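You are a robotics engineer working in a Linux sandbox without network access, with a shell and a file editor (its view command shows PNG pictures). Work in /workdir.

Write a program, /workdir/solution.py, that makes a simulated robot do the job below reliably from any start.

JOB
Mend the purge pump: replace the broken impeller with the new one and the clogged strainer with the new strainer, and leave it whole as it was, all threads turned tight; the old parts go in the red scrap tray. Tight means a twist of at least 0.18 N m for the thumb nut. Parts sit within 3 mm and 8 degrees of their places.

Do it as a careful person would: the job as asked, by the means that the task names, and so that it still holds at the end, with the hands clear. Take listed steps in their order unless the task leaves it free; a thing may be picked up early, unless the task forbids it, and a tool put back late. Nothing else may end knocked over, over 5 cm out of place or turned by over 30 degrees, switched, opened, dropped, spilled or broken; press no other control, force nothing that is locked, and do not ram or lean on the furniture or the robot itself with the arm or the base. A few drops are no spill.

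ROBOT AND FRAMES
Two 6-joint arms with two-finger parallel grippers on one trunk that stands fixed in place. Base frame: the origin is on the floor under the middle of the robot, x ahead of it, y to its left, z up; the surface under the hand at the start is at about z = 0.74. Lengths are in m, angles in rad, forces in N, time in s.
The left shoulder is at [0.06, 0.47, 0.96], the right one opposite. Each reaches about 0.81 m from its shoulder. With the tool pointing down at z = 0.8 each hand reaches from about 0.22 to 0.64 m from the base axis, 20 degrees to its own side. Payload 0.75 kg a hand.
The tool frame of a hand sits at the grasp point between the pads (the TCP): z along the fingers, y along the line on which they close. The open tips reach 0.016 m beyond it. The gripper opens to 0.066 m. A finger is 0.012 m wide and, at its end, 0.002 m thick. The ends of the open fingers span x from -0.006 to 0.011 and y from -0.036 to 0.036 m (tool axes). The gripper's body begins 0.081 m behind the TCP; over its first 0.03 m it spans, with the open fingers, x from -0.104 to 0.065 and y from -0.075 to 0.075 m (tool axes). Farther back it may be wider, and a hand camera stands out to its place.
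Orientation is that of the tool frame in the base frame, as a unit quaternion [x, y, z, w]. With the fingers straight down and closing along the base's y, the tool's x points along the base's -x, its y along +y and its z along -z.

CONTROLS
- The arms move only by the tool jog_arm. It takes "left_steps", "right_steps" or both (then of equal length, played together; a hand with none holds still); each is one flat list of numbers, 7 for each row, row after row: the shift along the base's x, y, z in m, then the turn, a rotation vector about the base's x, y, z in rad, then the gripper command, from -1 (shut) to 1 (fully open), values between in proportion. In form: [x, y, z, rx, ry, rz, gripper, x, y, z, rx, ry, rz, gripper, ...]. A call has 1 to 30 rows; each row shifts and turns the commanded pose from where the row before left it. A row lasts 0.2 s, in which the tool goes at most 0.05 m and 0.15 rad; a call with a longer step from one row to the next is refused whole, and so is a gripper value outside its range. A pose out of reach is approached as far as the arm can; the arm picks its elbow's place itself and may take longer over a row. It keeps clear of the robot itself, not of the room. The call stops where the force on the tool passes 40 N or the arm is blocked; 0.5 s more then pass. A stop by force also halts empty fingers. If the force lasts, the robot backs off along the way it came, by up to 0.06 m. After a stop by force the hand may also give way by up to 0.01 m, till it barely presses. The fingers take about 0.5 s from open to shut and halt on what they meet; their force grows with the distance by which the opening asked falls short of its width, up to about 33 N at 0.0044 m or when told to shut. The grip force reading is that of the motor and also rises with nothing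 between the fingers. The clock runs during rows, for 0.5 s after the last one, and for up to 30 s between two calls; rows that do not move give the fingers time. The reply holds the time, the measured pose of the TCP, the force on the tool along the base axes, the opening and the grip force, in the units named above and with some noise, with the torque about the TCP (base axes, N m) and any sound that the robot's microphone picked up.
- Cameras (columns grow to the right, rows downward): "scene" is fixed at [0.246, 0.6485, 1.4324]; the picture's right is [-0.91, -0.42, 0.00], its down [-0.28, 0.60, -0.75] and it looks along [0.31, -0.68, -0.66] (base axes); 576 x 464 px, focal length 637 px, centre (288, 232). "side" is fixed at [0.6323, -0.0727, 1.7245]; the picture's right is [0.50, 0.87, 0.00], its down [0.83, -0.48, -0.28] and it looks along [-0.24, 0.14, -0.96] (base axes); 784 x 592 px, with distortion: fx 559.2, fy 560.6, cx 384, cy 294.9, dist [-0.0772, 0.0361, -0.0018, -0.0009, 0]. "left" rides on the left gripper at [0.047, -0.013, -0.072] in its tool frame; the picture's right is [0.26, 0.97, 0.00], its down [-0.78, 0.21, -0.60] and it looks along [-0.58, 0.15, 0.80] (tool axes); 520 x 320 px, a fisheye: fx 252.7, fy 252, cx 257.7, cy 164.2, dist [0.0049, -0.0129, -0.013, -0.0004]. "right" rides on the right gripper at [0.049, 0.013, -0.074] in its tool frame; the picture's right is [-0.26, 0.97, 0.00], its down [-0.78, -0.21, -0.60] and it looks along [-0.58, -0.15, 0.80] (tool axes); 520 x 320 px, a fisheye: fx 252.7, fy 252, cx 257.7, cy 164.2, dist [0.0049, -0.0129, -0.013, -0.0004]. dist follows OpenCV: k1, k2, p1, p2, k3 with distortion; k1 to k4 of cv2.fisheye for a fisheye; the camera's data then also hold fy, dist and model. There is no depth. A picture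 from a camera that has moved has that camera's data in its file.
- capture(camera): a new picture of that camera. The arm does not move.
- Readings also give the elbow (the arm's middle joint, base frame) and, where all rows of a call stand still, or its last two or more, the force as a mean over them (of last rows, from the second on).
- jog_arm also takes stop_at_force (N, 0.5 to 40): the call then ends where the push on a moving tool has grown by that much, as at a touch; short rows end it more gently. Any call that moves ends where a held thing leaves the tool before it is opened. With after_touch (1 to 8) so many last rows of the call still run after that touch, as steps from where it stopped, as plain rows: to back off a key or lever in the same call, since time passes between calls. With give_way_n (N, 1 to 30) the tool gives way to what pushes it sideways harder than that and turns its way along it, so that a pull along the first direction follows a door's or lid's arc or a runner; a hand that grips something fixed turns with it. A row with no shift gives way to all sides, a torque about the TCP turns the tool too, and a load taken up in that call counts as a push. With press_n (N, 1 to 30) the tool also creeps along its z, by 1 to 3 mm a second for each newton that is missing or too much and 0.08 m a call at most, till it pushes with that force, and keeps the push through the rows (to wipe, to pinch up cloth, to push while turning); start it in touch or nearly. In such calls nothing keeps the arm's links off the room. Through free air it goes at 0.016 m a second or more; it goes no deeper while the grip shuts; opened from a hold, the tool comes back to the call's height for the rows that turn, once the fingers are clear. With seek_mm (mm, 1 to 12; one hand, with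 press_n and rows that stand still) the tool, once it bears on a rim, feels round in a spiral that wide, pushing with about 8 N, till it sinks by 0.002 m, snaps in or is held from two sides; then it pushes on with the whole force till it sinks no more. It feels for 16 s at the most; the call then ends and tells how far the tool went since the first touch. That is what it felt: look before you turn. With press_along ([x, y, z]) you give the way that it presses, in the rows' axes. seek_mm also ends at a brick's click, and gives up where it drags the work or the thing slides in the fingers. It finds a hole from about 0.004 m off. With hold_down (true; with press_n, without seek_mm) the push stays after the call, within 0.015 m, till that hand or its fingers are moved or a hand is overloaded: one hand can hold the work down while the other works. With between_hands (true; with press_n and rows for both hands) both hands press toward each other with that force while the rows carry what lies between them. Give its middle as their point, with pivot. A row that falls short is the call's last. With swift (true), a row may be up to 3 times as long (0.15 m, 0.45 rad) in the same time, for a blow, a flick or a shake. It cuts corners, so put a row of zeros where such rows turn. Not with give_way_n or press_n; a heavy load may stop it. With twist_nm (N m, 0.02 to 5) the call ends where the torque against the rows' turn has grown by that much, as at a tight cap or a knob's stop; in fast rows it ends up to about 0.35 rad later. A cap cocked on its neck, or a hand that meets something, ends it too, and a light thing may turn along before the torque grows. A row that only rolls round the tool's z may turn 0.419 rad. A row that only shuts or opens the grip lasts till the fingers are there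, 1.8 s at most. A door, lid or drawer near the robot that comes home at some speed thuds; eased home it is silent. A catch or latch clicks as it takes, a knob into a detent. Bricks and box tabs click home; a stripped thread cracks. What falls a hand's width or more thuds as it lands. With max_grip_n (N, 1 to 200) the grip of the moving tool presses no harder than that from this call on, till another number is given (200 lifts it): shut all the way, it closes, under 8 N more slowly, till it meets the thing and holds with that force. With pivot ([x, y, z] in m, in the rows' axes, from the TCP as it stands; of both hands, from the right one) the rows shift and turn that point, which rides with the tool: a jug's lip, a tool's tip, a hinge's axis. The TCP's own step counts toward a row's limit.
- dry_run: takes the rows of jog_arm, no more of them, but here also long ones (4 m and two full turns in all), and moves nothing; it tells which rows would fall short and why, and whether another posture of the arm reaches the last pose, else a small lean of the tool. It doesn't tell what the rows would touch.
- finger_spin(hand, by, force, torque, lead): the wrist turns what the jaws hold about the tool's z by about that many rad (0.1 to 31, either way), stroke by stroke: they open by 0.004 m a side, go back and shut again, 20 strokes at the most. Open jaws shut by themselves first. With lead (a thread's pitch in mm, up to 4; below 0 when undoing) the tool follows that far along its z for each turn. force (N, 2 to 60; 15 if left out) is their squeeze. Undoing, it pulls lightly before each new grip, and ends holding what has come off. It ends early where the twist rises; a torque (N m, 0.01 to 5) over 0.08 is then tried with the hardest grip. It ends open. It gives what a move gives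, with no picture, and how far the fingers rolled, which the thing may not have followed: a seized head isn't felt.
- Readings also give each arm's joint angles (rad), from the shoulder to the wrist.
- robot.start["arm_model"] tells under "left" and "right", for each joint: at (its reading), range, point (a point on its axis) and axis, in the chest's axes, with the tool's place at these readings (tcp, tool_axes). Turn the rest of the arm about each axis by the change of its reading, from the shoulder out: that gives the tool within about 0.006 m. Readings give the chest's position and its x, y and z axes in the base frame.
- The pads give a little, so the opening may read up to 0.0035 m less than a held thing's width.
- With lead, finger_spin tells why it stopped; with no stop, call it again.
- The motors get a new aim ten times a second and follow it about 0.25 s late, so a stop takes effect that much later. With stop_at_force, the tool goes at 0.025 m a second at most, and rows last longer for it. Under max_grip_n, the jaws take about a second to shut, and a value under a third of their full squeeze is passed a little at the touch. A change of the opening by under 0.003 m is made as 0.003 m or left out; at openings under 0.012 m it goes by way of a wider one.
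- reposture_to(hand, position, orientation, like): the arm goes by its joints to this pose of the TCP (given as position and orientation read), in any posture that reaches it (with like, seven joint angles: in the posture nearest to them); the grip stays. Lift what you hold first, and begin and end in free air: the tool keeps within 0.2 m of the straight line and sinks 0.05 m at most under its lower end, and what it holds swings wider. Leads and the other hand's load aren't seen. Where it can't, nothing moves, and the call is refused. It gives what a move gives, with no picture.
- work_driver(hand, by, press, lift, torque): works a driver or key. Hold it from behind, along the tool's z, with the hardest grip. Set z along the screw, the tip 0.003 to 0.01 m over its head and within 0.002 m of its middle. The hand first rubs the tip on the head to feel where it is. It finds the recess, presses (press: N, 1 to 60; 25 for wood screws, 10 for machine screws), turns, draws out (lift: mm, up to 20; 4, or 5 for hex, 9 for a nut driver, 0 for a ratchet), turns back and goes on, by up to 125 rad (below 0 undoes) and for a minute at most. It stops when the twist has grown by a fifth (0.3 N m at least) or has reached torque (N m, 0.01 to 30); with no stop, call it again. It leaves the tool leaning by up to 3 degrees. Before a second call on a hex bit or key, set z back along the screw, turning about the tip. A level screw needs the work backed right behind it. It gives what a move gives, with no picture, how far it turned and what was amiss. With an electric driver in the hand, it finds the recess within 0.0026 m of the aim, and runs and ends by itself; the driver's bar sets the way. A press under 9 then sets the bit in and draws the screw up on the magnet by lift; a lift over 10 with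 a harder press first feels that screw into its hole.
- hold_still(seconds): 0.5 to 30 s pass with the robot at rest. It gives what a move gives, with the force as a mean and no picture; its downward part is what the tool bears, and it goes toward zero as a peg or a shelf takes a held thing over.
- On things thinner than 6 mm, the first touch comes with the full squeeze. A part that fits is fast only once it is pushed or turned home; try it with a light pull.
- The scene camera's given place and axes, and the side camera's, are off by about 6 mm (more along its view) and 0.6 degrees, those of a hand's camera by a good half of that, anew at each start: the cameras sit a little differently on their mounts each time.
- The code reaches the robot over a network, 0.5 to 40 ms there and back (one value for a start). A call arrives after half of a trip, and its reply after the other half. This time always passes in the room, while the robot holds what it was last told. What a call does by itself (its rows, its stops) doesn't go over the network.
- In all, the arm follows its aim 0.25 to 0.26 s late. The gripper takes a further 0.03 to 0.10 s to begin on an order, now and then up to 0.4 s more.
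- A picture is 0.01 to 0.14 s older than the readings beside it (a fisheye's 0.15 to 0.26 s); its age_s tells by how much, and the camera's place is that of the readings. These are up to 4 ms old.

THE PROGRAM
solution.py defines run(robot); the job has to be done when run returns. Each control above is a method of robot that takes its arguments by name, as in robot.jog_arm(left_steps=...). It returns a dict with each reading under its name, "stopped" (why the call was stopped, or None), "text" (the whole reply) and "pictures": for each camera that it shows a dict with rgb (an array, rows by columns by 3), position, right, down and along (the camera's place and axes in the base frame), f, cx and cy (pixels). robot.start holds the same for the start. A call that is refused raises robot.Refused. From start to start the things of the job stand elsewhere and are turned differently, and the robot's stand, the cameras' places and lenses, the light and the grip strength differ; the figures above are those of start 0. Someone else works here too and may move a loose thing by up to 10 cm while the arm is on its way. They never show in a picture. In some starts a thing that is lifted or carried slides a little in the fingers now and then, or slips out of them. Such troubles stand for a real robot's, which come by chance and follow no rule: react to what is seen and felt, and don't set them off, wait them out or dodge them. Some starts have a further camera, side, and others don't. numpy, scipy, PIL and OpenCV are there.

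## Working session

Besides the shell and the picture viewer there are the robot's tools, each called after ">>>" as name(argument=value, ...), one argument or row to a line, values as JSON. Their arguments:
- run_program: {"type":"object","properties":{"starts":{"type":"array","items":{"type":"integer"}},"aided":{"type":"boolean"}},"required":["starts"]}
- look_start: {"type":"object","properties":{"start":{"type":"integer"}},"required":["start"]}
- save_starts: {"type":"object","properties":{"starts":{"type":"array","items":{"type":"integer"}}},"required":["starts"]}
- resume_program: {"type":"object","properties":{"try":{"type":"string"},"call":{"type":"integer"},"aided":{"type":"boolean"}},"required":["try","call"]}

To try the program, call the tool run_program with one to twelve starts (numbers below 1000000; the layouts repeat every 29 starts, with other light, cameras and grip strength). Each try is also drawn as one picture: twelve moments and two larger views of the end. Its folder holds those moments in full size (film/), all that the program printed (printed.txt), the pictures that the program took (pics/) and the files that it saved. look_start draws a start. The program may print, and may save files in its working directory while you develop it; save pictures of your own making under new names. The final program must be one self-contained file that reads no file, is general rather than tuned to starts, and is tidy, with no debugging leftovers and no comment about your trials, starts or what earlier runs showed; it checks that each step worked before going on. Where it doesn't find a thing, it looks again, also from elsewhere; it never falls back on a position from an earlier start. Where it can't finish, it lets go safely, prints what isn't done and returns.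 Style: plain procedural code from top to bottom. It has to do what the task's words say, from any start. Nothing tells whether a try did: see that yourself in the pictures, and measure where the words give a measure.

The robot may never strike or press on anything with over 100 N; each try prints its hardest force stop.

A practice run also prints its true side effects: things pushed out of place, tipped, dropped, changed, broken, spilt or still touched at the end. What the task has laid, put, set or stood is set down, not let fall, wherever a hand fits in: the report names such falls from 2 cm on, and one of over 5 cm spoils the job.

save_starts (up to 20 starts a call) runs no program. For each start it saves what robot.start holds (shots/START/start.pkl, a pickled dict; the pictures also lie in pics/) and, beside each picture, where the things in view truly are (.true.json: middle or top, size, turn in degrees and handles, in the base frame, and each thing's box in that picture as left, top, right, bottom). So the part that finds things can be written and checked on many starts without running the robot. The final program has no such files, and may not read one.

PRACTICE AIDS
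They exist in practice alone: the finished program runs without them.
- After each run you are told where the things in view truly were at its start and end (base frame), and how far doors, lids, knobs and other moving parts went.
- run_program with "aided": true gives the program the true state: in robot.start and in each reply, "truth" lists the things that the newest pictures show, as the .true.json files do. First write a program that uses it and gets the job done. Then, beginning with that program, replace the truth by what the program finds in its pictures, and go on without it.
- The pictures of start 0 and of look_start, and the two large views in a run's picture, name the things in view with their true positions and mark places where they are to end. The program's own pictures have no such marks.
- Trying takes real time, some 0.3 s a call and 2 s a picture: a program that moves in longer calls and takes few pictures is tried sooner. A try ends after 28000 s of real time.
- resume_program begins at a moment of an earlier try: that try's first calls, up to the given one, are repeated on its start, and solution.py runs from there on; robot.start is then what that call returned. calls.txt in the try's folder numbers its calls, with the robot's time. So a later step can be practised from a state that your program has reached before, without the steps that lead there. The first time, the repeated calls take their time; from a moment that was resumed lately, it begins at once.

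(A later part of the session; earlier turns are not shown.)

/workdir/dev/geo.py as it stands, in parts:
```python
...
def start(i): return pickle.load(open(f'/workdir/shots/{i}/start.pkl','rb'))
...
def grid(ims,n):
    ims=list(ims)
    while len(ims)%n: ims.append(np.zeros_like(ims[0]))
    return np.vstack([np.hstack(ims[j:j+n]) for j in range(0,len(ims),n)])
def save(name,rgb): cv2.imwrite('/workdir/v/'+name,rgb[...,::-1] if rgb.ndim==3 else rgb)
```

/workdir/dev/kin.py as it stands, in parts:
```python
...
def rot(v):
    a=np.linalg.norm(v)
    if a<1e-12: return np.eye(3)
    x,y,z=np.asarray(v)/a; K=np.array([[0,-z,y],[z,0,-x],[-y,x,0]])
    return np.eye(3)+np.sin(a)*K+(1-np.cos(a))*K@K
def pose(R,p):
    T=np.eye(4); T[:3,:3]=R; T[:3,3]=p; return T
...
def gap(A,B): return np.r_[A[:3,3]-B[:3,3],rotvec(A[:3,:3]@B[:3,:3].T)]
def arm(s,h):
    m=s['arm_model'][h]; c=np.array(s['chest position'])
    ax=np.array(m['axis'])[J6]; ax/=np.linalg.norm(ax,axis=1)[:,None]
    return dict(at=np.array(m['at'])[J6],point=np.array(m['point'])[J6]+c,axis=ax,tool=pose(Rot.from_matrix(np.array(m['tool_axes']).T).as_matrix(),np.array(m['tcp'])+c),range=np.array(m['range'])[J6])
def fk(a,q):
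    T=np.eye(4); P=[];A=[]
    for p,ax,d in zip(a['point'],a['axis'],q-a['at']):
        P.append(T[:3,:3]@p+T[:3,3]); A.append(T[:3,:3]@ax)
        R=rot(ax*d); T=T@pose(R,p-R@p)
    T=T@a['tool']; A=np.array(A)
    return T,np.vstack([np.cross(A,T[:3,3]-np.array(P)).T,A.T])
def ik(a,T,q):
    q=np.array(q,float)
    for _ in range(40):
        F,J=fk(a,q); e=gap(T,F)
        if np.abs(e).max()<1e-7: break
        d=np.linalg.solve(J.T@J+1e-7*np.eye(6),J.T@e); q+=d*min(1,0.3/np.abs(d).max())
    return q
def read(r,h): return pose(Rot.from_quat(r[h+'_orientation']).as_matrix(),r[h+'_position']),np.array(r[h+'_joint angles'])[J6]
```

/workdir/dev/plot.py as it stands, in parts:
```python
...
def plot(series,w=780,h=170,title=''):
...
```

View /workdir/start0/pics/000_scene.png

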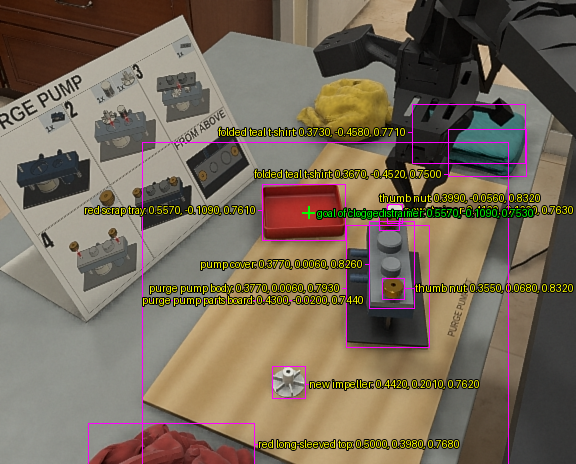

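View /workdir/start0/pics/000_side.png

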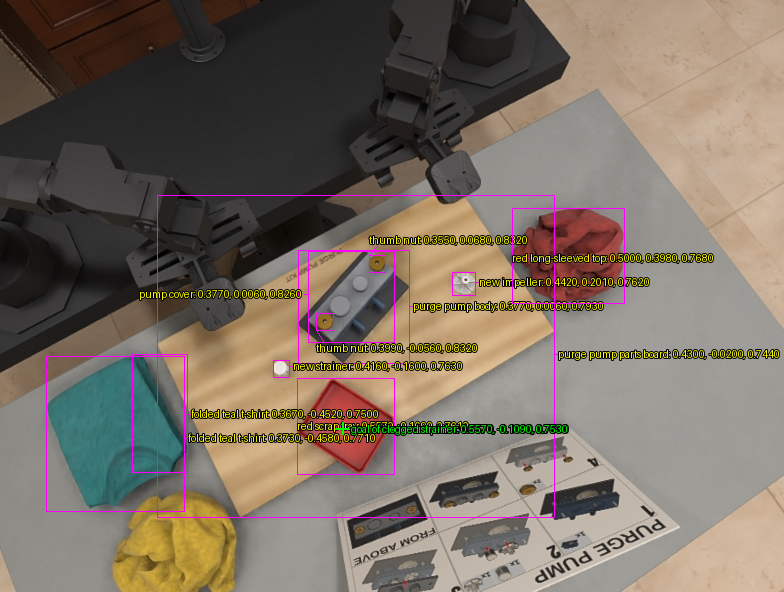

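```bash
cd /workdir; cat runs/006_start0/out.txt | cut -c1-260 | head -120; ls runs runs/006_start0 runs/006_start0/film; cat shots/0/pics/*scene.true.json | head -c 3000
```

```text
look 1 left score 0.78 innov [  1.9   1.6  -1.6  34.9 -33.3   6.5] pump [0.3747, 0.0053] -71.65 tool in pump [-43.2 -27.6 164. ]
look 2 left score 0.67 innov [ 1.4 -0.5 -0.3 -1.1  1.8  3. ] pump [0.375, 0.0058] -70.51 tool in pump [-65.8   3.6 128.2]
settle [[2.3, -2.0, 4.4, -12.3, -36.6, 4.2], [1.0, -0.6, 0.7, -4.3, -29.2, -8.4], [-0.4, 0.0, -0.4, -1.7, -22.7, -5.0], [-0.6, 0.3, -0.4, 0.0, -21.5, 2.0], [-0.7, 0.5, -1.3, 1.7, -20.3, 7.0], [0.2, -0.8, -2.4, -4.0, -24.5, 0.1]]
settle [[-0.9, 1.3, -2.2, 7.3, 3.8, 2.9], [-0.3, 0.5, -0.6, 4.9, 2.1, 2.9]]
look 3 left score 0.71 innov [ 1.5  0.9 -0.6 -0.1  9.4  6.3] pump [0.3735, 0.0062] -70.59 tool in pump [-65.9   1.6  95.1]
   20 start 26.0 tool [-65.9   1.4  95.5] q5 -0.316 w 0.0358 0.1 F [0.6, 0.5, 2.1] M [-0.11, -0.12, 0.03]  
   21 shut 27.5 tool [-67.7   0.9  93.6] q5 -0.316 w 0.0249 32.9 F [-2.9, 4.1, 2.4] M [-0.25, -0.06, 0.04]  
   22 break 28.2 tool [-67.7   0.8  93.6] q5 -0.284 w 0.0249 33.1 F [2.5, -4.0, 5.6] M [0.11, 0.2, -0.14]  
   23 break 28.9 tool [-67.3   0.9  93.6] q5 -0.243 w 0.0249 32.8 F [0.6, 1.0, 5.9] M [0.0, 0.05, -0.07]  
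   24 break 29.7 tool [-67.3   0.6  93.6] q5 -0.202 w 0.0249 33.1 F [-0.6, 1.2, 5.9] M [-0.02, 0.06, -0.09]  
   25 break 30.4 tool [-67.2   0.3  93.6] q5 -0.157 w 0.0249 32.7 F [-0.3, -0.2, 3.9] M [-0.13, 0.02, -0.09]  
   26 break 31.2 tool [-67.2   0.2  93.6] q5 -0.122 w 0.0249 32.8 F [2.9, -2.3, 5.9] M [-0.01, 0.13, -0.07]  
   27 turned 33.3 tool [-63.5   0.1  94.3] q5 2.82 w 0.0249 32.7 F [4.3, -5.8, 2.1] M [0.01, 0.26, -0.06]  
   28 pull 34.4 tool [-73.   -3.8  94.7] q5 2.831 w 0.0249 33.4 F [-0.2, -0.6, -14.4] M [-0.27, -0.27, 0.02]  
[([0.372, 0.015, 0.793], -69.0, 0), ([0.348, 0.076, 0.833], 110.0, 0), ([0.395, -0.047, 0.833], -69.0, 0)]
   30 eased 35.6 tool [-71.3  -3.3  94.2] q5 2.831 w 0.0249 33.6 F [-3.1, 3.3, 13.3] M [0.33, 0.13, -0.01]  
   32 back 38.9 tool [-68.9  -0.7  90.2] q5 -0.293 w 0.0339 0.1 F [1.0, -0.3, 3.3] M [0.12, -0.09, 0.03]  
   33 shut 40.0 tool [-69.2  -1.8  89.7] q5 -0.3 w 0.0246 32.9 F [2.4, -4.2, 4.0] M [0.18, 0.31, 0.04]  
   34 turned 42.2 tool [-74.9  -2.6  91. ] q5 2.817 w 0.0244 33.3 F [-11.5, 15.7, 5.3] M [-0.1, -0.17, -0.04]  
   35 pull 43.3 tool [-72.8  -2.4  98.2] q5 2.831 w 0.0244 32.9 F [-2.8, 3.0, -14.0] M [-0.17, -0.18, 0.04]  
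[([0.374, 0.011, 0.797], -69.0, 2), ([0.352, 0.071, 0.84], -174.0, 2), ([0.398, -0.052, 0.833], -69.0, 2)]
   37 eased 44.5 tool [-73.7   2.3  91.3] q5 2.829 w 0.0244 33.2 F [-1.2, 3.5, 9.3] M [0.25, 0.2, 0.03]  
   39 back 47.8 tool [-68.4   7.   90.1] q5 -0.298 w 0.0347 0.6 F [5.2, -5.3, 2.3] M [-0.16, -0.17, 0.06]  
   40 shut 48.9 tool [-68.6   4.   90. ] q5 -0.305 w 0.0244 33.3 F [7.0, -7.8, 3.2] M [0.25, 0.19, 0.02]  
   41 turned 51.0 tool [-73.6   3.2  90.7] q5 2.831 w 0.0244 33.6 F [-8.5, 12.6, 1.6] M [-0.2, 0.02, -0.05]  
   42 pull 52.2 tool [-72.8  -2.5  96.3] q5 2.84 w 0.0244 33.3 F [-1.6, 0.4, -15.4] M [-0.13, -0.21, -0.03]  
[([0.374, 0.012, 0.796], -69.0, 2), ([0.351, 0.072, 0.839], -25.0, 2), ([0.397, -0.051, 0.833], -69.0, 2)]
   44 eased 53.4 tool [-73.3   2.8  91.1] q5 2.836 w 0.0244 33.2 F [-1.6, 3.7, 8.0] M [0.18, 0.19, 0.0]  
   46 back 56.6 tool [-69.    4.2  89.7] q5 -0.295 w 0.0344 0.3 F [6.5, -6.7, 5.4] M [0.14, -0.07, 0.02]  
   47 shut 57.8 tool [-69.5   4.1  89.7] q5 -0.302 w 0.0246 32.2 F [2.9, -3.4, 2.2] M [0.09, 0.0, 0.02]  
   48 turned 59.9 tool [-72.9   2.8  90.7] q5 2.831 w 0.0244 33.4 F [-5.5, 10.2, 3.6] M [-0.05, -0.17, -0.06]  
   49 pull 61.1 tool [-72.5  -3.6  97.2] q5 2.84 w 0.0244 32.9 F [-2.6, 1.1, -14.2] M [-0.16, -0.13, -0.02]  
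[([0.373, 0.012, 0.796], -69.0, 2), ([0.35, 0.072, 0.84], 151.0, 2), ([0.397, -0.051, 0.833], -69.0, 2)]
   51 eased 62.2 tool [-73.1   1.5  91.6] q5 2.838 w 0.0244 32.6 F [-2.1, 5.8, 8.6] M [0.21, 0.29, -0.03]  
   53 back 65.3 tool [-69.6   5.6  89.7] q5 -0.298 w 0.0347 1.2 F [5.8, -5.2, 3.6] M [0.14, 0.01, 0.06]  
   54 shut 66.5 tool [-68.7   2.9  89.7] q5 -0.304 w 0.0246 32.8 F [3.8, -4.2, 0.7] M [0.07, 0.02, 0.0]  
   55 turned 68.6 tool [-75.1   2.3  90.3] q5 2.829 w 0.0246 32.8 F [-6.3, 11.5, 4.5] M [-0.07, 0.12, -0.06]  
   56 pull 69.7 tool [-74.1  -3.3  96.3] q5 2.843 w 0.0246 33.5 F [-1.3, 1.5, -14.3] M [-0.11, -0.23, 0.0]  
[([0.373, 0.012, 0.796], -69.0, 2), ([0.351, 0.073, 0.84], -35.0, 2), ([0.397, -0.051, 0.833], -69.0, 2)]
   58 eased 70.9 tool [-72.9   1.   91.3] q5 2.841 w 0.0246 33.1 F [-2.7, 5.8, 5.9] M [0.12, 0.15, -0.01]  
   60 back 74.3 tool [-69.1   5.7  90. ] q5 -0.3 w 0.0339 1.7 F [8.2, -6.3, 4.4] M [0.14, 0.0, 0.04]  
   61 shut 75.4 tool [-69.1   2.8  89.7] q5 -0.304 w 0.0244 33.1 F [3.1, -4.2, 1.5] M [0.07, 0.1, 0.0]  
   62 turned 77.6 tool [-72.7   1.6  90.3] q5 2.827 w 0.0244 33.2 F [-4.5, 8.4, 4.0] M [-0.11, 0.05, -0.04]  
   63 pull 78.7 tool [-73.3  -3.3  96.7] q5 2.841 w 0.0244 33.0 F [-2.2, 2.4, -14.7] M [-0.18, -0.12, 0.0]  
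[([0.373, 0.013, 0.797], -69.0, 2), ([0.35, 0.073, 0.841], 125.0, 2), ([0.397, -0.05, 0.833], -69.0, 2)]
   65 eased 79.9 tool [-74.2   3.1  91.1] q5 2.84 w 0.0244 32.4 F [-1.9, 5.5, 6.8] M [0.23, 0.25, 0.08]  
   67 back 83.3 tool [-69.4   4.2  89.7] q5 -0.305 w 0.0344 0.8 F [1.5, 0.8, 0.6] M [-0.11, -0.22, -0.06]  
   68 shut 84.4 tool [-69.4   4.2  89.7] q5 -0.305 w 0.0246 33.5 F [2.8, -4.1, 1.2] M [0.09, 0.01, 0.02]  
   69 turned 86.5 tool [-74.2   2.6  90.3] q5 2.81 w 0.0241 33.2 F [-9.4, 14.7, 3.0] M [-0.39, -0.11, -0.21]  
   70 pull 87.7 tool [-74.2  -1.3  96.4] q5 2.85 w 0.0241 33.3 F [-1.5, 1.4, -14.4] M [-0.1, -0.16, 0.08]  
[([0.374, 0.014, 0.796], -70.0, 2), ([0.352, 0.074, 0.841], -101.0, 2), ([0.397, -0.05, 0.833], -70.0, 2)]
   72 eased 88.8 tool [-73.1   3.1  90.5] q5 2.833 w 0.0241 33.0 F [-2.3, 6.1, 0.7] M [-0.15, 0.04, -0.13]  
   74 back 92.1 tool [-68.7   5.9  90.1] q5 -0.298 w 0.0342 0.7 F [5.7, -5.2, 4.0] M [0.04, -0.24, -0.01]  
   75 shut 93.3 tool [-69.9   7.6  89.5] q5 -0.305 w 0.0235 33.2 F [5.3, -4.3, 0.3] M [0.12, 0.03, 0.0]  
   76 turned 95.4 tool [-66.8 -10.6  91.4] q5 2.775 w 0.0232 32.7 F [-9.9, 11.7, -0.1] M [-1.06, -0.45, -0.47]  
   77 pull 96.5 tool [-70.9  -9.1  97.1] q5 2.819 w 0.0232 33.0 F [-2.9, 0.7, -13.7] M [-0.24, -0.29, -0.15]  
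[([0.37, 0.015, 0.797], -66.0, 3), ([0.344, 0.073, 0.843], 28.0, 3), ([0.397, -0.048, 0.834], -66.0, 3)]
   79 eased 97.7 tool [-68.3  -7.   91.9] q5 2.827 w 0.0235 32.9 F [-5.8, 5.0, 2.1] M [-0.32, -0.33, -0.12]  
   81 back 101.0 tool [-64.7   3.1  90. ] q5 -0.267 w 0.035 2.3 F [7.7, -10.8, 1.0] M [-0.19, -0.41, 0.29]  
   82 shut 102.1 tool [-64.6  -2.7  89.7] q5 -0.286 w 0.0213 32.9 F [4.6, -7.8, 0.5] M [-0.04, -0.37, 0.12]  
   83 turned 104.5 tool [-65.3 -22.8  90.4] q5 2.819 w 0.0227 32.9 F [-10.6, 6.4, 4.2] M [-0.2, -0.11, -0.17]  
   84 pull 105.6 tool [-74.7  -5.9  94.5] q5 2.834 w 0.0227 32.9 F [-1.7, 2.1, -14.9] M [-0.05, 0.18, 0.03]  
[([0.384, 0.008, 0.795], -59.0, 2), ([0.351, 0.064, 0.84], 119.0, 2), ([0.418, -0.049, 0.833], -59.0, 2)]
   86 eased 106.8 tool [-74.6   2.3  90.4] q5 2.834 w 0.0227 33.4 F [-1.2, 4.5, 5.4] M [0.15, 0.26, 0.01]  
   88 back 110.1 tool [-70.5   3.7  90.1] q5 -0.295 w 0.0339 0.2 F [0.8, 1.3, 2.3] M [-0.09, -0.17, 0.06]  
   89 shut 111.2 tool [-70.8   2.1  89.3] q5 -0.312 w 0.023 33.4 F [4.1, -5.1, 4.5] M [0.28, -0.02, -0.01]  
   90 turned 113.4 tool [-60.3 -19.7  90.8] q5 2.78 w 0.023 33.1 F [-5.3, 0.6, -5.0] M [-0.95, -0.28, -0.37]  
   91 pull 114.5 tool [-68.8 -13.2  96.1] q5 2.805 w 0.023 33.0 F [-2.5, -0.4, -14.3] M [-0.51, 0.04, -0.2]  
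[([0.377, 0.02, 0.797], -55.0, 3), ([0.341, 0.073, 0.843], 180.0, 3), ([0.416, -0.036, 0.833], -55.0, 3)]
   93 eased 115.7 tool [-66.7 -11.9  90.5] q5 2.813 w 0.023 33.2 F [-4.2, 0.4, 3.6] M [-0.47, -0.83, -0.18]  
   95 back 119.0 tool [-66.9  -2.9  89.7] q5 -0.272 w 0.0356 5.0 F [1.1, -3.6, 2.5] M [0.04, -0.57, 0.22]  
   96 shut 120.1 tool [-67.1  -6.3  89.7] q5 -0.297 w 0.023 33.0 F [-0.9, -3.2, 0.2] M [0.24, -0.49, 0.07]  
   97 turned 122.2 tool [-69.8 -12.1  90.3] q5 2.819 w 0.023 33.4 F [-10.8, 11.9, 2.2] M [-0.29, -0.45, -0.1]  
   98 pull 123.4 tool [-72.3  -5.6  97.9] q5 2.833 w 0.023 33.1 F [-3.1, 3.4, -15.2] M [-0.08, 0.13, -0.04]  
[([0.387, 0.016, 0.797], -55.0, 3), ([0.35, 0.069, 0.843], -173.0, 3), ([0.426, -0.039, 0.833], -55.0, 3)]
   100 eased 124.5 tool [-71.   -4.8  91. ] q5 2.833 w 0.023 33.1 F [-4.5, 4.5, 0.3] M [0.09, -0.32, 0.05]  
   102 back 127.8 tool [-66.8  -1.9  89.5] q5 -0.283 w 0.0353 4.5 F [4.4, -7.3, 3.8] M [0.21, -0.22, 0.11]  
   103 shut 129.0 tool [-66.6  -6.2  90. ] q5 -0.298 w 0.023 32.9 F [-0.7, -3.0, 0.8] M [0.17, -0.43, 0.06]  
   104 turned 131.2 tool [-68.7 -17.3  90.9] q5 2.812 w 0.023 32.9 F [-10.1, 6.3, 3.1] M [-0.15, -0.08, -0.13]  
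   105 pull 132.3 tool [-72.4  -7.3  97.4] q5 2.831 w 0.023 33.8 F [-3.0, 2.4, -14.4] M [-0.17, 0.3, 0.05]  
[([0.39, 0.015, 0.796], -51.0, 2), ([0.349, 0.065, 0.842], -109.0, 2), ([0.432, -0.037, 0.833], -51.0, 2)]
   107 eased 133.5 tool [-71.6  -1.6  90.7] q5 2.831 w 0.023 32.9 F [-1.6, 2.4, 5.7] M [0.15, 0.1, -0.04]  
   109 back 136.8 tool [-69.    2.9  89.7] q5 -0.257 w 0.0336 0.1 F [3.5, -5.3, -0.3] M [0.6, 0.13, 0.42]  
   110 shut 137.9 tool [-66.5 -13.4  89.7] q5 -0.305 w 0.0 26.2 F [-2.7, -2.6, 4.9] M [0.07, 0.07, 0.02]  
   111 turned 140.1 tool [-68.3  -2.5  91.8] q5 2.822 w 0.0 25.4 F [-4.5, 5.7, 1.2] M [-0.08, -0.11, 0.0]  
   112 pull 141.2 tool [-71.1  -2.3 102. ] q5 2.827 w 0.0 25.6 F [0.1, -0.3, -4.5] M [-0.17, -0.11, 0.0]  
[([0.345, 0.023, 0.793], -78.0, 0), ([0.331, 0.087, 0.836], -141.0, 0), ([0.359, -0.041, 0.832], -78.0, 0)]
   114 pull more 142.4 tool [-71.1  -2.3 111.7] q5 2.831 w 0.0 26.2 F [0.3, -0.5, -5.7] M [-0.22, -0.11, 0.04]  
[([0.345, 0.023, 0.793], -78.0, 0), ([0.331, 0.087, 0.836], -141.0, 0), ([0.359, -0.041, 0.832], -78.0, 0)]
real 628.4959270954132
runs:
003_start0
004_start0
004_start10
004_start22
004_start4
005_start0
006_start0
006_start3

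runs/006_start0:
calls.txt
film
film.png
log.pkl
look001_pump.jpg
look002_pump.jpg
look003_pump.jpg
out.txt
pics
printed.txt
solution.py

runs/006_start0/film:
00_0s.png
01_11s.png
02_25s.png
03_42s.png
04_53s.png
05_65s.png
06_78s.png
07_89s.png
08_101s.png
09_120s.png
10_135s.png
11_142s.png
{"time_s": 0.0, "things": [{"name": "purge pump body", "centre": [0.377, 0.006, 0.793], "size": [0.184, 0.11, 0.088], "yaw": -70.0, "tilt": 0, "foot_top_z": [0.749, 0.837], "box": [346, 225, 429, 347]}, {"name": "new impeller", "centre": [0.442, 0.201, 0.762], "size": [0.042, 0.042, 0.026], "yaw": -112.0, "tilt": 0, "foot_top_z": [0.749, 0.775], "box": [272, 366, 305, 398]}, {"name": "new strainer", "centre": [0.416, -0.16, 0.763], "size": [0.024, 0.024, 0.028], "yaw": -87.0, "tilt": 0, "foot_top_z": [0.749, 0.777], "box": [387, 204, 402, 223]}, {"name": "pump cover", "centre": [0.377, 0.006, 0.826], "size": [0.16, 0.054, 0.023], "yaw": -70.0, "tilt": 0, "foot_top_z": [0.815, 0.838], "box": [369, 221, 414, 308]}, {"name": "thumb nut", "centre": [0.355, 0.068, 0.832], "size": [0.026, 0.026, 0.019], "yaw": -70.0, "tilt": 0, "foot_top_z": [0.823, 0.842], "box": [382, 278, 404, 299]}, {"name": "thumb nut", "centre": [0.399, -0.056, 0.832], "size": [0.026, 0.026, 0.019], "yaw": -70.0, "tilt": 0, "foot_top_z": [0.823, 0.842], "box": [379, 213, 399, 230]}, {"name": "red scrap tray", "top": [0.557, -0.109, 0.753], "size": [0.12, 0.1], "yaw": 28.0}, {"name": "purge pump parts board", "centre": [0.43, -0.02, 0.744], "size": [0.634, 0.34, 0.009], "yaw": -90.0, "tilt": 0, "foot_top_z": [0.74, 0.749], "box": [142, 142, 508, 464]}, {"name": "red scrap tray", "centre": [0.557, -0.109, 0.761], "size": [0.13, 0.11, 0.025], "yaw": 28.0, "tilt": 0, "foot_top_z": [0.749, 0.774], "box": [262, 184, 345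, 240]}, {"name": "folded teal t-shirt", "centre": [0.373, -0.458, 0.771], "size": [0.189, 0.229, 0.021], "yaw": -89.0, "tilt": 0, "foot_top_z": [0.761, 0.782], "box": [412, 104, 525, 163]}, {"name": "folded teal t-shirt", "centre": [0.367, -0.452, 0.75], "size": [0.189, 0.229, 0.021], "yaw": -91.0, "tilt": 0, "foot_top_z": [0.74, 0.761], "box": [448, 129, 526, 176]}, {"name": "red long-sleeved top", "centre": [0.5, 0.398, 0.768], "corners": [[0.552, 0.324, 0.765], [0.578, 0.457, 0.745], [0.475, 0.5, 0.768], [0.415, 0.355, 0.751]], "top_z": 0.832, "own_corners": [[0.513, 0.314, 0.744], [0.469, 0.323, 0.741], [0.427, 0.402, 0.755], [0.498, 0.458, 0.755]], "lies_open": 0.15, "neck": [0.419, 0.419, 0.753], "box": [88, 423, 254, 464]}]}
```

```bash
cd /workdir; head -c 1500 runs/004_start0/calls.txt; echo; cat runs/004_start0/solution.py; cat dev/jl.py dev/plot.py dev/ba.py; python3 -c "
import pickle
s=pickle.load(open('shots/0/start.pkl','rb')); print(s['arm_model']['left']); print(s['text'])
L=pickle.load(open('runs/006_start0/log.pkl','rb'))[1]
print(L[21][2]['text'])
"
```

```text
1 2.4 s jog_arm
2 4.5 s jog_arm
3 4.5 s capture
4 4.6 s capture
5 4.6 s capture
6 6.8 s jog_arm
7 6.8 s capture
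8 8.0 s jog_arm
9 8.0 s capture
10 9.2 s jog_arm
11 9.2 s capture
12 11.1 s jog_arm
13 11.2 s capture
14 13.1 s jog_arm
15 13.2 s capture
16 14.5 s jog_arm
17 14.5 s capture
18 16.7 s jog_arm
19 16.7 s capture
20 17.9 s jog_arm
21 17.9 s capture
22 20.9 s jog_arm
23 20.9 s capture
24 22.2 s jog_arm
25 22.3 s capture
26 23.6 s jog_arm
27 23.7 s capture
28 26.2 s jog_arm
29 26.2 s capture
30 27.6 s jog_arm
31 27.6 s capture
32 29.8 s jog_arm
33 29.8 s capture
34 31.9 s jog_arm
35 32.0 s capture
36 34.3 s jog_arm
37 35.1 s jog_arm
38 36.6 s hold_still
39 37.3 s jog_arm
40 38.1 s jog_arm
41 38.8 s jog_arm
42 39.5 s jog_arm
43 40.3 s jog_arm
44 41.0 s jog_arm
45 41.8 s jog_arm
46 42.5 s jog_arm
47 43.2 s jog_arm
48 44.0 s jog_arm
49 45.5 s hold_still
50 46.3 s jog_arm
51 47.0 s jog_arm
52 47.7 s jog_arm
53 48.5 s jog_arm
54 49.2 s jog_arm
55 50.0 s jog_arm
56 50.7 s jog_arm
57 51.4 s jog_arm
58 52.2 s jog_arm
59 53.7 s hold_still
60 54.4 s jog_arm
61 55.2 s jog_arm
62 55.9 s jog_arm
63 56.6 s jog_arm
64 57.4 s jog_arm
65 58.1 s jog_arm
66 58.9 s jog_arm
67 59.6 s jog_arm
68 60.3 s jog_arm
69 61.2 s jog_arm
70 62.7 s hold_still
71 63.5 s jog_arm
72 64.2 s jog_arm
73 64.9 s jog_arm
74 65.7 s jog_arm
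75 66.4 s jog_arm
76 67.2 s jog_arm
77 67.9 s jog_arm
78 68.6 s jog_arm
79 71.4 s jog_arm
80 73.7 s jog_arm
81 73.7 s capture
82 74.9 s jog_arm
83 74.9 s capture
84 76.1 s jog_
import numpy as np, pickle, os, time, sys
sys.path.insert(0,'/workdir/dev')
from kin import *
LOG=[]
DOWN=np.diag([-1.,1,-1])
def run(robot):
    t0=time.time()
    r=s=robot.start
    rng=np.random.default_rng(int(abs(s['left_position'][0])*1e4))
    body=[t for t in r['truth'] if t['name']=='purge pump body'][0]
    c=np.array(body['centre']); yaw=np.radians(body['yaw']); P=pose(rot([0,0,yaw]),[c[0],c[1],0.749])
    A={h:arm(s,h) for h in('left','right')}
    cmd={h:read(r,h)[0] for h in A}
    def go(h,T,g=1,tag='go'):
        nonlocal r
        e=gap(T,cmd[h])
        n=int(max(1,np.ceil(np.linalg.norm(e[:3])/0.04),np.ceil(np.linalg.norm(e[3:])/0.145)))
        r=robot.jog_arm(**{h+'_steps':[float(x) for x in list(e/n)+[g]]*n+([0.]*6+[g] if tag=='go' else [])})
        cmd[h]=T
        if 'reach' in r['text'] or r['stopped']: print('!!',r['stopped'],[l for l in r['text'].split('\n') if 'reach' in l])
        LOG.append((tag,h,T,r))
    def cap(cam,tag='cap'):
        q=robot.capture(camera=cam); LOG.append((tag,cam,q['pictures'][cam],r))
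    park={'left':pose(DOWN,[0.28,0.42,1.0]),'right':pose(DOWN,[0.28,-0.42,1.0])}
    for h in A: go(h,park[h])
    cap('scene'); cap('left','park'); cap('right','park')
    for h,sg in(('left',1),('right',-1)):
        for g in (1,0,-0.65):
            go(h,pose(DOWN,[0.40,c[1]+sg*0.19,0.90]),g); cap(h,'fing')
        n=0
        while n<12:
            p=(P@[rng.uniform(-.07,.07),rng.uniform(-0.05,0.0),rng.uniform(0.145,0.19),1])[:3]
            R=rot([0,0,yaw+np.pi/2-sg*rng.uniform(-.5,1.1)])@rot([0,-rng.uniform(-.15,.4),0])@DOWN
            w=p-0.2*R[:,2]-A[h]['point'][1]
            if np.linalg.norm(w)>0.585: continue
            go(h,pose(R,p)); cap(h); n+=1
        if sg==1 or True:
            go(h,pose(rot([0,0,-sg*rng.uniform(0,.6)])@DOWN,[0.40,sg*rng.uniform(0.0,0.1),0.93]))
            for k in range(40):
                d=np.r_[rng.normal(size=3)*[.002,.002,.004],rng.normal(size=3)*0.01]*rng.choice([0.4,1,1.5])
                if k%2: d=last*rng.uniform(0,1)
                last=d
                T=pose(rot(d[3:])@cmd[h][:3,:3],cmd[h][:3,3]+d[:3])
                if np.linalg.norm(T[:3,3]-0.2*T[:3,2]-A[h]['point'][1])>0.595 or T[2,3]<0.9: continue
                go(h,T,tag='step')
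                if k%10==0:
                    r=robot.hold_still(seconds=1.0); LOG.append(('hold',h,T,r))
        go(h,park[h])
    pickle.dump((s,LOG),open('log.pkl','wb'))
    print('real',time.time()-t0,time.ctime(t0))
from geo import *
from kin import *
import sys
np.set_printoptions(precision=0,suppress=True,linewidth=200,formatter={'float':lambda x:'%5.0f'%x})
def series(f,h):
    s,L=pickle.load(open(f,'rb'))[:2]; a=arm(s,h); C,q=read(s,h); C=fk(a,q)[0]; qc=q; out=[]
    for i,(name,kw,r) in enumerate(L):
        if name=='jog_arm' and h+'_steps' in kw:
            R=np.array(kw[h+'_steps']).reshape(-1,7); path=[]
            for e in R: C=pose(rot(e[3:6])@C[:3,:3],C[:3,3]+e[:3]); qc=ik(a,C,qc); path.append(qc)
            out.append((i+1,np.array(path),read(r,h)[1],r))
        elif name=='finger_spin' and kw['hand']==h: break
    return out
if __name__=='__main__':
    o=series(sys.argv[1],sys.argv[2])
    for a,b in zip(o,o[1:]): print('%3d %2d'%(b[0],len(b[1])),'dqc',(b[1][-1]-a[1][-1])*1000,'dq',(b[2]-a[2])*1000,'lead',(b[1][-1]-b[2])*1000)
import numpy as np, cv2
def plot(series,w=780,h=170,title=''):
    im=np.full((h,w,3),255,np.uint8)
    cols=[(0,0,255),(255,0,0),(0,160,0),(0,0,0),(200,0,200),(0,180,180)]
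    S=[(np.arange(len(s)),np.array(s),True) if not isinstance(s,tuple) else (np.array(s[0]),np.array(s[1]),False) for s in series]
    x0=min(s[0].min() for s in S);x1=max(s[0].max() for s in S);y0=min(s[1].min() for s in S);y1=max(s[1].max() for s in S)
    f=lambda x,y:(int(10+(x-x0)/(x1-x0+1e-12)*(w-20)),int(h-8-(y-y0)/(y1-y0+1e-12)*(h-26)))
    if y0<0<y1: cv2.line(im,f(x0,0),f(x1,0),(200,200,200))
    if x0<0<x1: cv2.line(im,f(0,y0),f(0,y1),(200,200,200))
    for (x,y,l),c in zip(S,cols*3):
        P=[f(a,b) for a,b in zip(x,y)]
        for p in P: cv2.circle(im,p,2,c,-1)
        if l: cv2.polylines(im,[np.array(P)],False,c)
    cv2.putText(im,f'{title} x {x0:.3g}..{x1:.3g} y {y0:.4g}..{y1:.4g}',(5,13),0,0.45,(0,0,0)); cv2.rectangle(im,(0,0),(w-1,h-1),(0,0,0))
    return im
from geo import *
from vis import *
def bundle(model,G,views,iters=4,fixed=(),reaches=(4,2.5),prior=0.002,ground='wood'):
    """views: dicts with pic, free, T (object->camera)"""
    names=[k for k in G if k not in fixed]; G=dict(G)
    for it in range(iters):
        H=np.eye(len(names))/prior**2; b=np.zeros(len(names)); sc=[]; rms=[]
        for v in views:
            p=v['pic']; mod=v.get('model',model); E=outline(mod(G),ground); sg=v.get('sigma',np.array([.01]*3+[.05]*3))
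            d,s,i=fit(p,tones(p),v['free'],E,v['T'],np.eye(4),sg,reaches=reaches); v['T']=T=v['T']@step(d)
            d,s,i=fit(p,tones(p),v['free'],E,T,np.eye(4),sg*0,reaches=reaches[-1:]); v['info']=i; v['score']=s; sc.append(s)
            if s<0.25: continue
            eye=inv(T)[:3,3]; seen,counts=E(eye)[4:]
            res=lambda G,d:((pixels(p,apply(T@step(d),wire(mod(G),eye,counts)[0][seen][i['ok']]))-i['hit'])*i['n']).sum(1)*np.sqrt(i['w'])
            r=res(G,np.zeros(6)); rms.append(np.sqrt((r**2).sum()/i['w'].sum()))
            Jd=np.array([(res(G,1e-6*e)-r)/1e-6 for e in np.eye(6)]).T; Jg=np.array([(res({**G,k:G[k]+1e-6},np.zeros(6))-r)/1e-6 for k in names]).T
            Hd=inv(Jd.T@Jd+np.diag(sg**-2.)); X=Jg.T@Jd
            H+=Jg.T@Jg-X@Hd@X.T; b+=-Jg.T@r+X@Hd@Jd.T@r
        dG=np.linalg.solve(H,b)
        for k,x in zip(names,dG): G[k]+=x
    print('score %.3f rms %.2f'%(np.mean(sc),np.mean(rms)),' '.join('%s=%.2f(%.2f)'%(k,G[k]*1000,e*1000) for k,e in zip(names,np.sqrt(np.diag(inv(H))))))
    return G
{'at': [0.89658, 0.24068, 0.0, 1.24791, 0.0014, 1.66888, 0.89274], 'range': [[-3.05433, 3.05433], [-1.81514, 1.22173], [0.0, 0.0], [0.03491, 3.10669], [-3.05433, 3.05433], [-1.8326, 2.19911], [-3.05433, 3.05433]], 'point': [[0.06, 0.47, -0.0481], [0.06, 0.47, 0.0], [0.06, 0.47, 0.0], [0.1407, 0.369, 0.2772], [0.2652, 0.2133, 0.2936], [0.3274, 0.1354, 0.3018], [0.3262, 0.1366, 0.1971]], 'axis': [[0.0, 0.0, -1.0], [0.7812, 0.6243, 0.0], [0.0, 0.0, 0.0], [0.7812, 0.6243, 0.0], [-0.6221, 0.7786, -0.0822], [0.7813, 0.6242, -0.0015], [0.0109, -0.0113, 0.9999]], 'slides': [False, False, False, False, False, False, False], 'tcp': [0.3253, 0.1377, 0.1021], 'tool_axes': [[-0.9999, 0.0031, 0.0102], [0.0033, 0.9999, 0.0113], [-0.0101, 0.0113, -0.9999]]}
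time: 0.0
left_position: [0.3253, 0.1377, 1.0621]
left_orientation: [0.002, 1.0, 0.005, -0.005]
left_wrist_force: [0.7, 0.2, 0.3]
left_ft_torque: [0.02, 0.02, -0.03]
left_width: 0.0661
left_gripper_force: 0.1
left_joint angles: [0.897, 0.241, 0.0, 1.248, 0.002, 1.669, 0.894]
left_elbow: [0.141, 0.3691, 1.237]
right_position: [0.32, -0.1492, 1.046]
right_orientation: [-0.002, 1.0, -0.005, -0.004]
right_wrist_force: [-1.1, 0.5, -0.3]
right_ft_torque: [0.02, 0.0, 0.02]
right_width: 0.0661
right_gripper_force: 0.0
right_joint angles: [0.89, 0.192, 0.0, 1.37, 0.002, 1.593, 0.885]
right_elbow: [0.1331, -0.38, 1.243]
chest position: [-0.0001, 0.0, 0.9599]
chest axes: [[1.0, 0.0, 0.0], [0.0, 1.0, 0.0], [0.0, 0.0, 1.0]]
time: 28.2
left_position: [0.3521, 0.0671, 0.845]
left_orientation: [0.562, 0.827, -0.02, -0.005]
left_wrist_force: [2.5, -4.0, 5.6]
left_ft_torque: [0.11, 0.2, -0.14]
left_width: 0.0249
left_gripper_force: 33.1
left_joint angles: [0.927, 0.625, 0.0, 1.372, 0.044, 1.143, -0.284]
left_elbow: [0.194, 0.291, 1.1691]
right_position: [0.2773, -0.4204, 1.0044]
right_orientation: [-0.001, 1.0, 0.008, 0.007]
right_wrist_force: [1.9, 0.9, 0.0]
right_ft_torque: [-0.05, 0.03, -0.01]
right_width: 0.0661
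right_gripper_force: 0.1
right_joint angles: [0.213, -0.445, 0.0, 2.192, 0.012, 1.381, 0.209]
right_elbow: [-0.014, -0.486, 1.2559]
left joints allow a turn about the tool's z of: [2.793, -3.316]
chest position: [-0.0002, 0.0, 0.9599]
chest axes: [[1.0, 0.0, 0.0001], [0.0, 1.0, 0.0], [-0.0001, 0.0, 1.0]]
```

```bash
cd /workdir/dev; cat > sag.py <<'E'
from geo import *
from kin import *
from plot import plot
from scipy.optimize import least_squares
np.set_printoptions(precision=1,suppress=True,linewidth=200)
DOWN=np.diag([-1.,1,-1])
D=[]
for st in (0,4,10,22):
    s,L=pickle.load(open(f'../runs/004_start{st}/log.pkl','rb'))
    for h in('left','right'):
        a=arm(s,h); R0,q0=read(s,h); C0=pose(DOWN,R0[:3,3]+[0,0,.0065])
        qc=ik(a,C0,q0); prevT=R0; rows=[]; qp=q0
        print(st,h,'start',R0[:3,3]*1000,(qc-q0)*1000, 'fk-read',gap(fk(a,q0)[0],R0)*1000)
        for tag,hh,T,r in L:
            if hh!=h or tag not in('go','step'): continue
            e=gap(T,prevT); path=[]
            for f in (.25,.5,.75,.9,1):
                W=pose(rot(e[3:]*f)@prevT[:3,:3],prevT[:3,3]+e[:3]*f)
                C=pose(W[:3,:3]@R0[:3,:3].T@DOWN,W[:3,3]+[0,0,.0065]); qc=ik(a,C,qc); path.append(qc)
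            prevT=T; M,q=read(r,h)
            rows.append(dict(qc=qc,q=q,dq=q-qp,last=path[-1]-path[-3],tag=tag,F=np.r_[r[h+'_wrist_force'],r[h+'_ft_torque']],J=fk(a,q)[1],fe=gap(fk(a,q)[0],M),T=M)); qp=q
        D.append((st,h,a,rows))
        print('   fk-read',np.mean([x['fe'] for x in rows],0)*1000,np.std([x['fe'] for x in rows],0)*1000)
pickle.dump(D,open('sag.pkl','wb'))
ims=[]
for j in range(6):
    ims.append(plot([([ (x['qc']-x['q'])[j]*1000 for x in rows],[(x['J'].T@x['F'])[j] for x in rows]) for st,h,a,rows in D[:6]],500,250,f'j{j} torque vs defl'))
    ims.append(plot([([ x['J'][2,j]*1000 if j in(1,2,4) else x['q'][j] for x in rows if abs(x['dq'][j])>.005],[(x['qc']-x['q'])[j]*1000 for x in rows if abs(x['dq'][j])>.005]) for st,h,a,rows in D[:6]],500,250,f'j{j} defl vs lever'))
save('a.png',grid(ims,4))
E
python3 sag.py
```

```text
0 left start [ 325.3  137.7 1062.1] [-0.2 -9.2 -9.6 -1.5  3.1  2.1] fk-read [-0.3 -0.2 -0.3  1.4  0.9  1.6]
   fk-read [-0.1 -0.  -0.1 -0.2 -0.1  0.2] [0.3 0.3 0.3 1.2 1.  1.1]
0 right start [ 320.  -149.2 1046. ] [-0.6 -8.8 -9.8 -1.4  5.7  3.7] fk-read [-0.4  0.3 -0.1  0.9  1.2  0.3]
   fk-read [-0.1 -0.1 -0.1  0.  -0.2  0.1] [0.3 0.2 0.4 1.1 1.4 1. ]
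4 left start [ 325.   138.5 1047.5] [  1.3 -11.   -8.3   0.6   1.6   3.6] fk-read [ 0.4  0.6 -0.7  0.1  2.6  1.8]
   fk-read [-0.1  0.   0.2 -0.5 -0.8 -0.8] [0.3 0.2 0.4 1.2 1.  1. ]
4 right start [ 271.5  -97.4 1055.3] [ -0.1 -12.1  -4.4  -1.3   1.4   4.2] fk-read [ 0.1  0.7 -0.   1.4  0.6  0.4]
   fk-read [-0.2  0.1 -0.1 -0.1 -0.   0.3] [0.2 0.2 0.3 1.2 0.9 1.2]
10 left start [383.  163.9 986.6] [  1.6 -13.3  -0.5  -2.5  -1.    5.8] fk-read [ 0.2  0.1  0.4  0.3 -1.5  0.1]
   fk-read [ 0.1  0.   0.1 -0.   0.5 -0.3] [0.3 0.3 0.4 1.2 1.1 1.3]
10 right start [ 380.8 -169.8  986.5] [  0.3 -13.9   0.7  -1.5  -1.7   4.5] fk-read [ 0.1  0.3  0.6  0.9 -0.1  0. ]
   fk-read [-0.  -0.   0.1 -0.1  0.3  0.3] [0.3 0.3 0.4 1.3 1.  1.1]
22 left start [ 366.5  198.8 1009.7] [ 1.4 -9.8 -8.1 -1.5  4.3  4.6] fk-read [-0.2  0.5  0.1 -0.1 -0.8  0.9]
   fk-read [-0.1  0.2  0.1 -0.   0.  -0.2] [0.3 0.3 0.3 1.3 1.1 1.1]
22 right start [ 332.8 -116.4 1022.1] [  0.  -14.1  -1.8  -1.5  -2.    3.4] fk-read [-0.1  0.3 -0.3 -1.2  2.1  1.3]
   fk-read [-0.2  0.1 -0.2 -0.3 -0.1 -0.7] [0.4 0.3 0.4 1.2 1.1 1.1]
```

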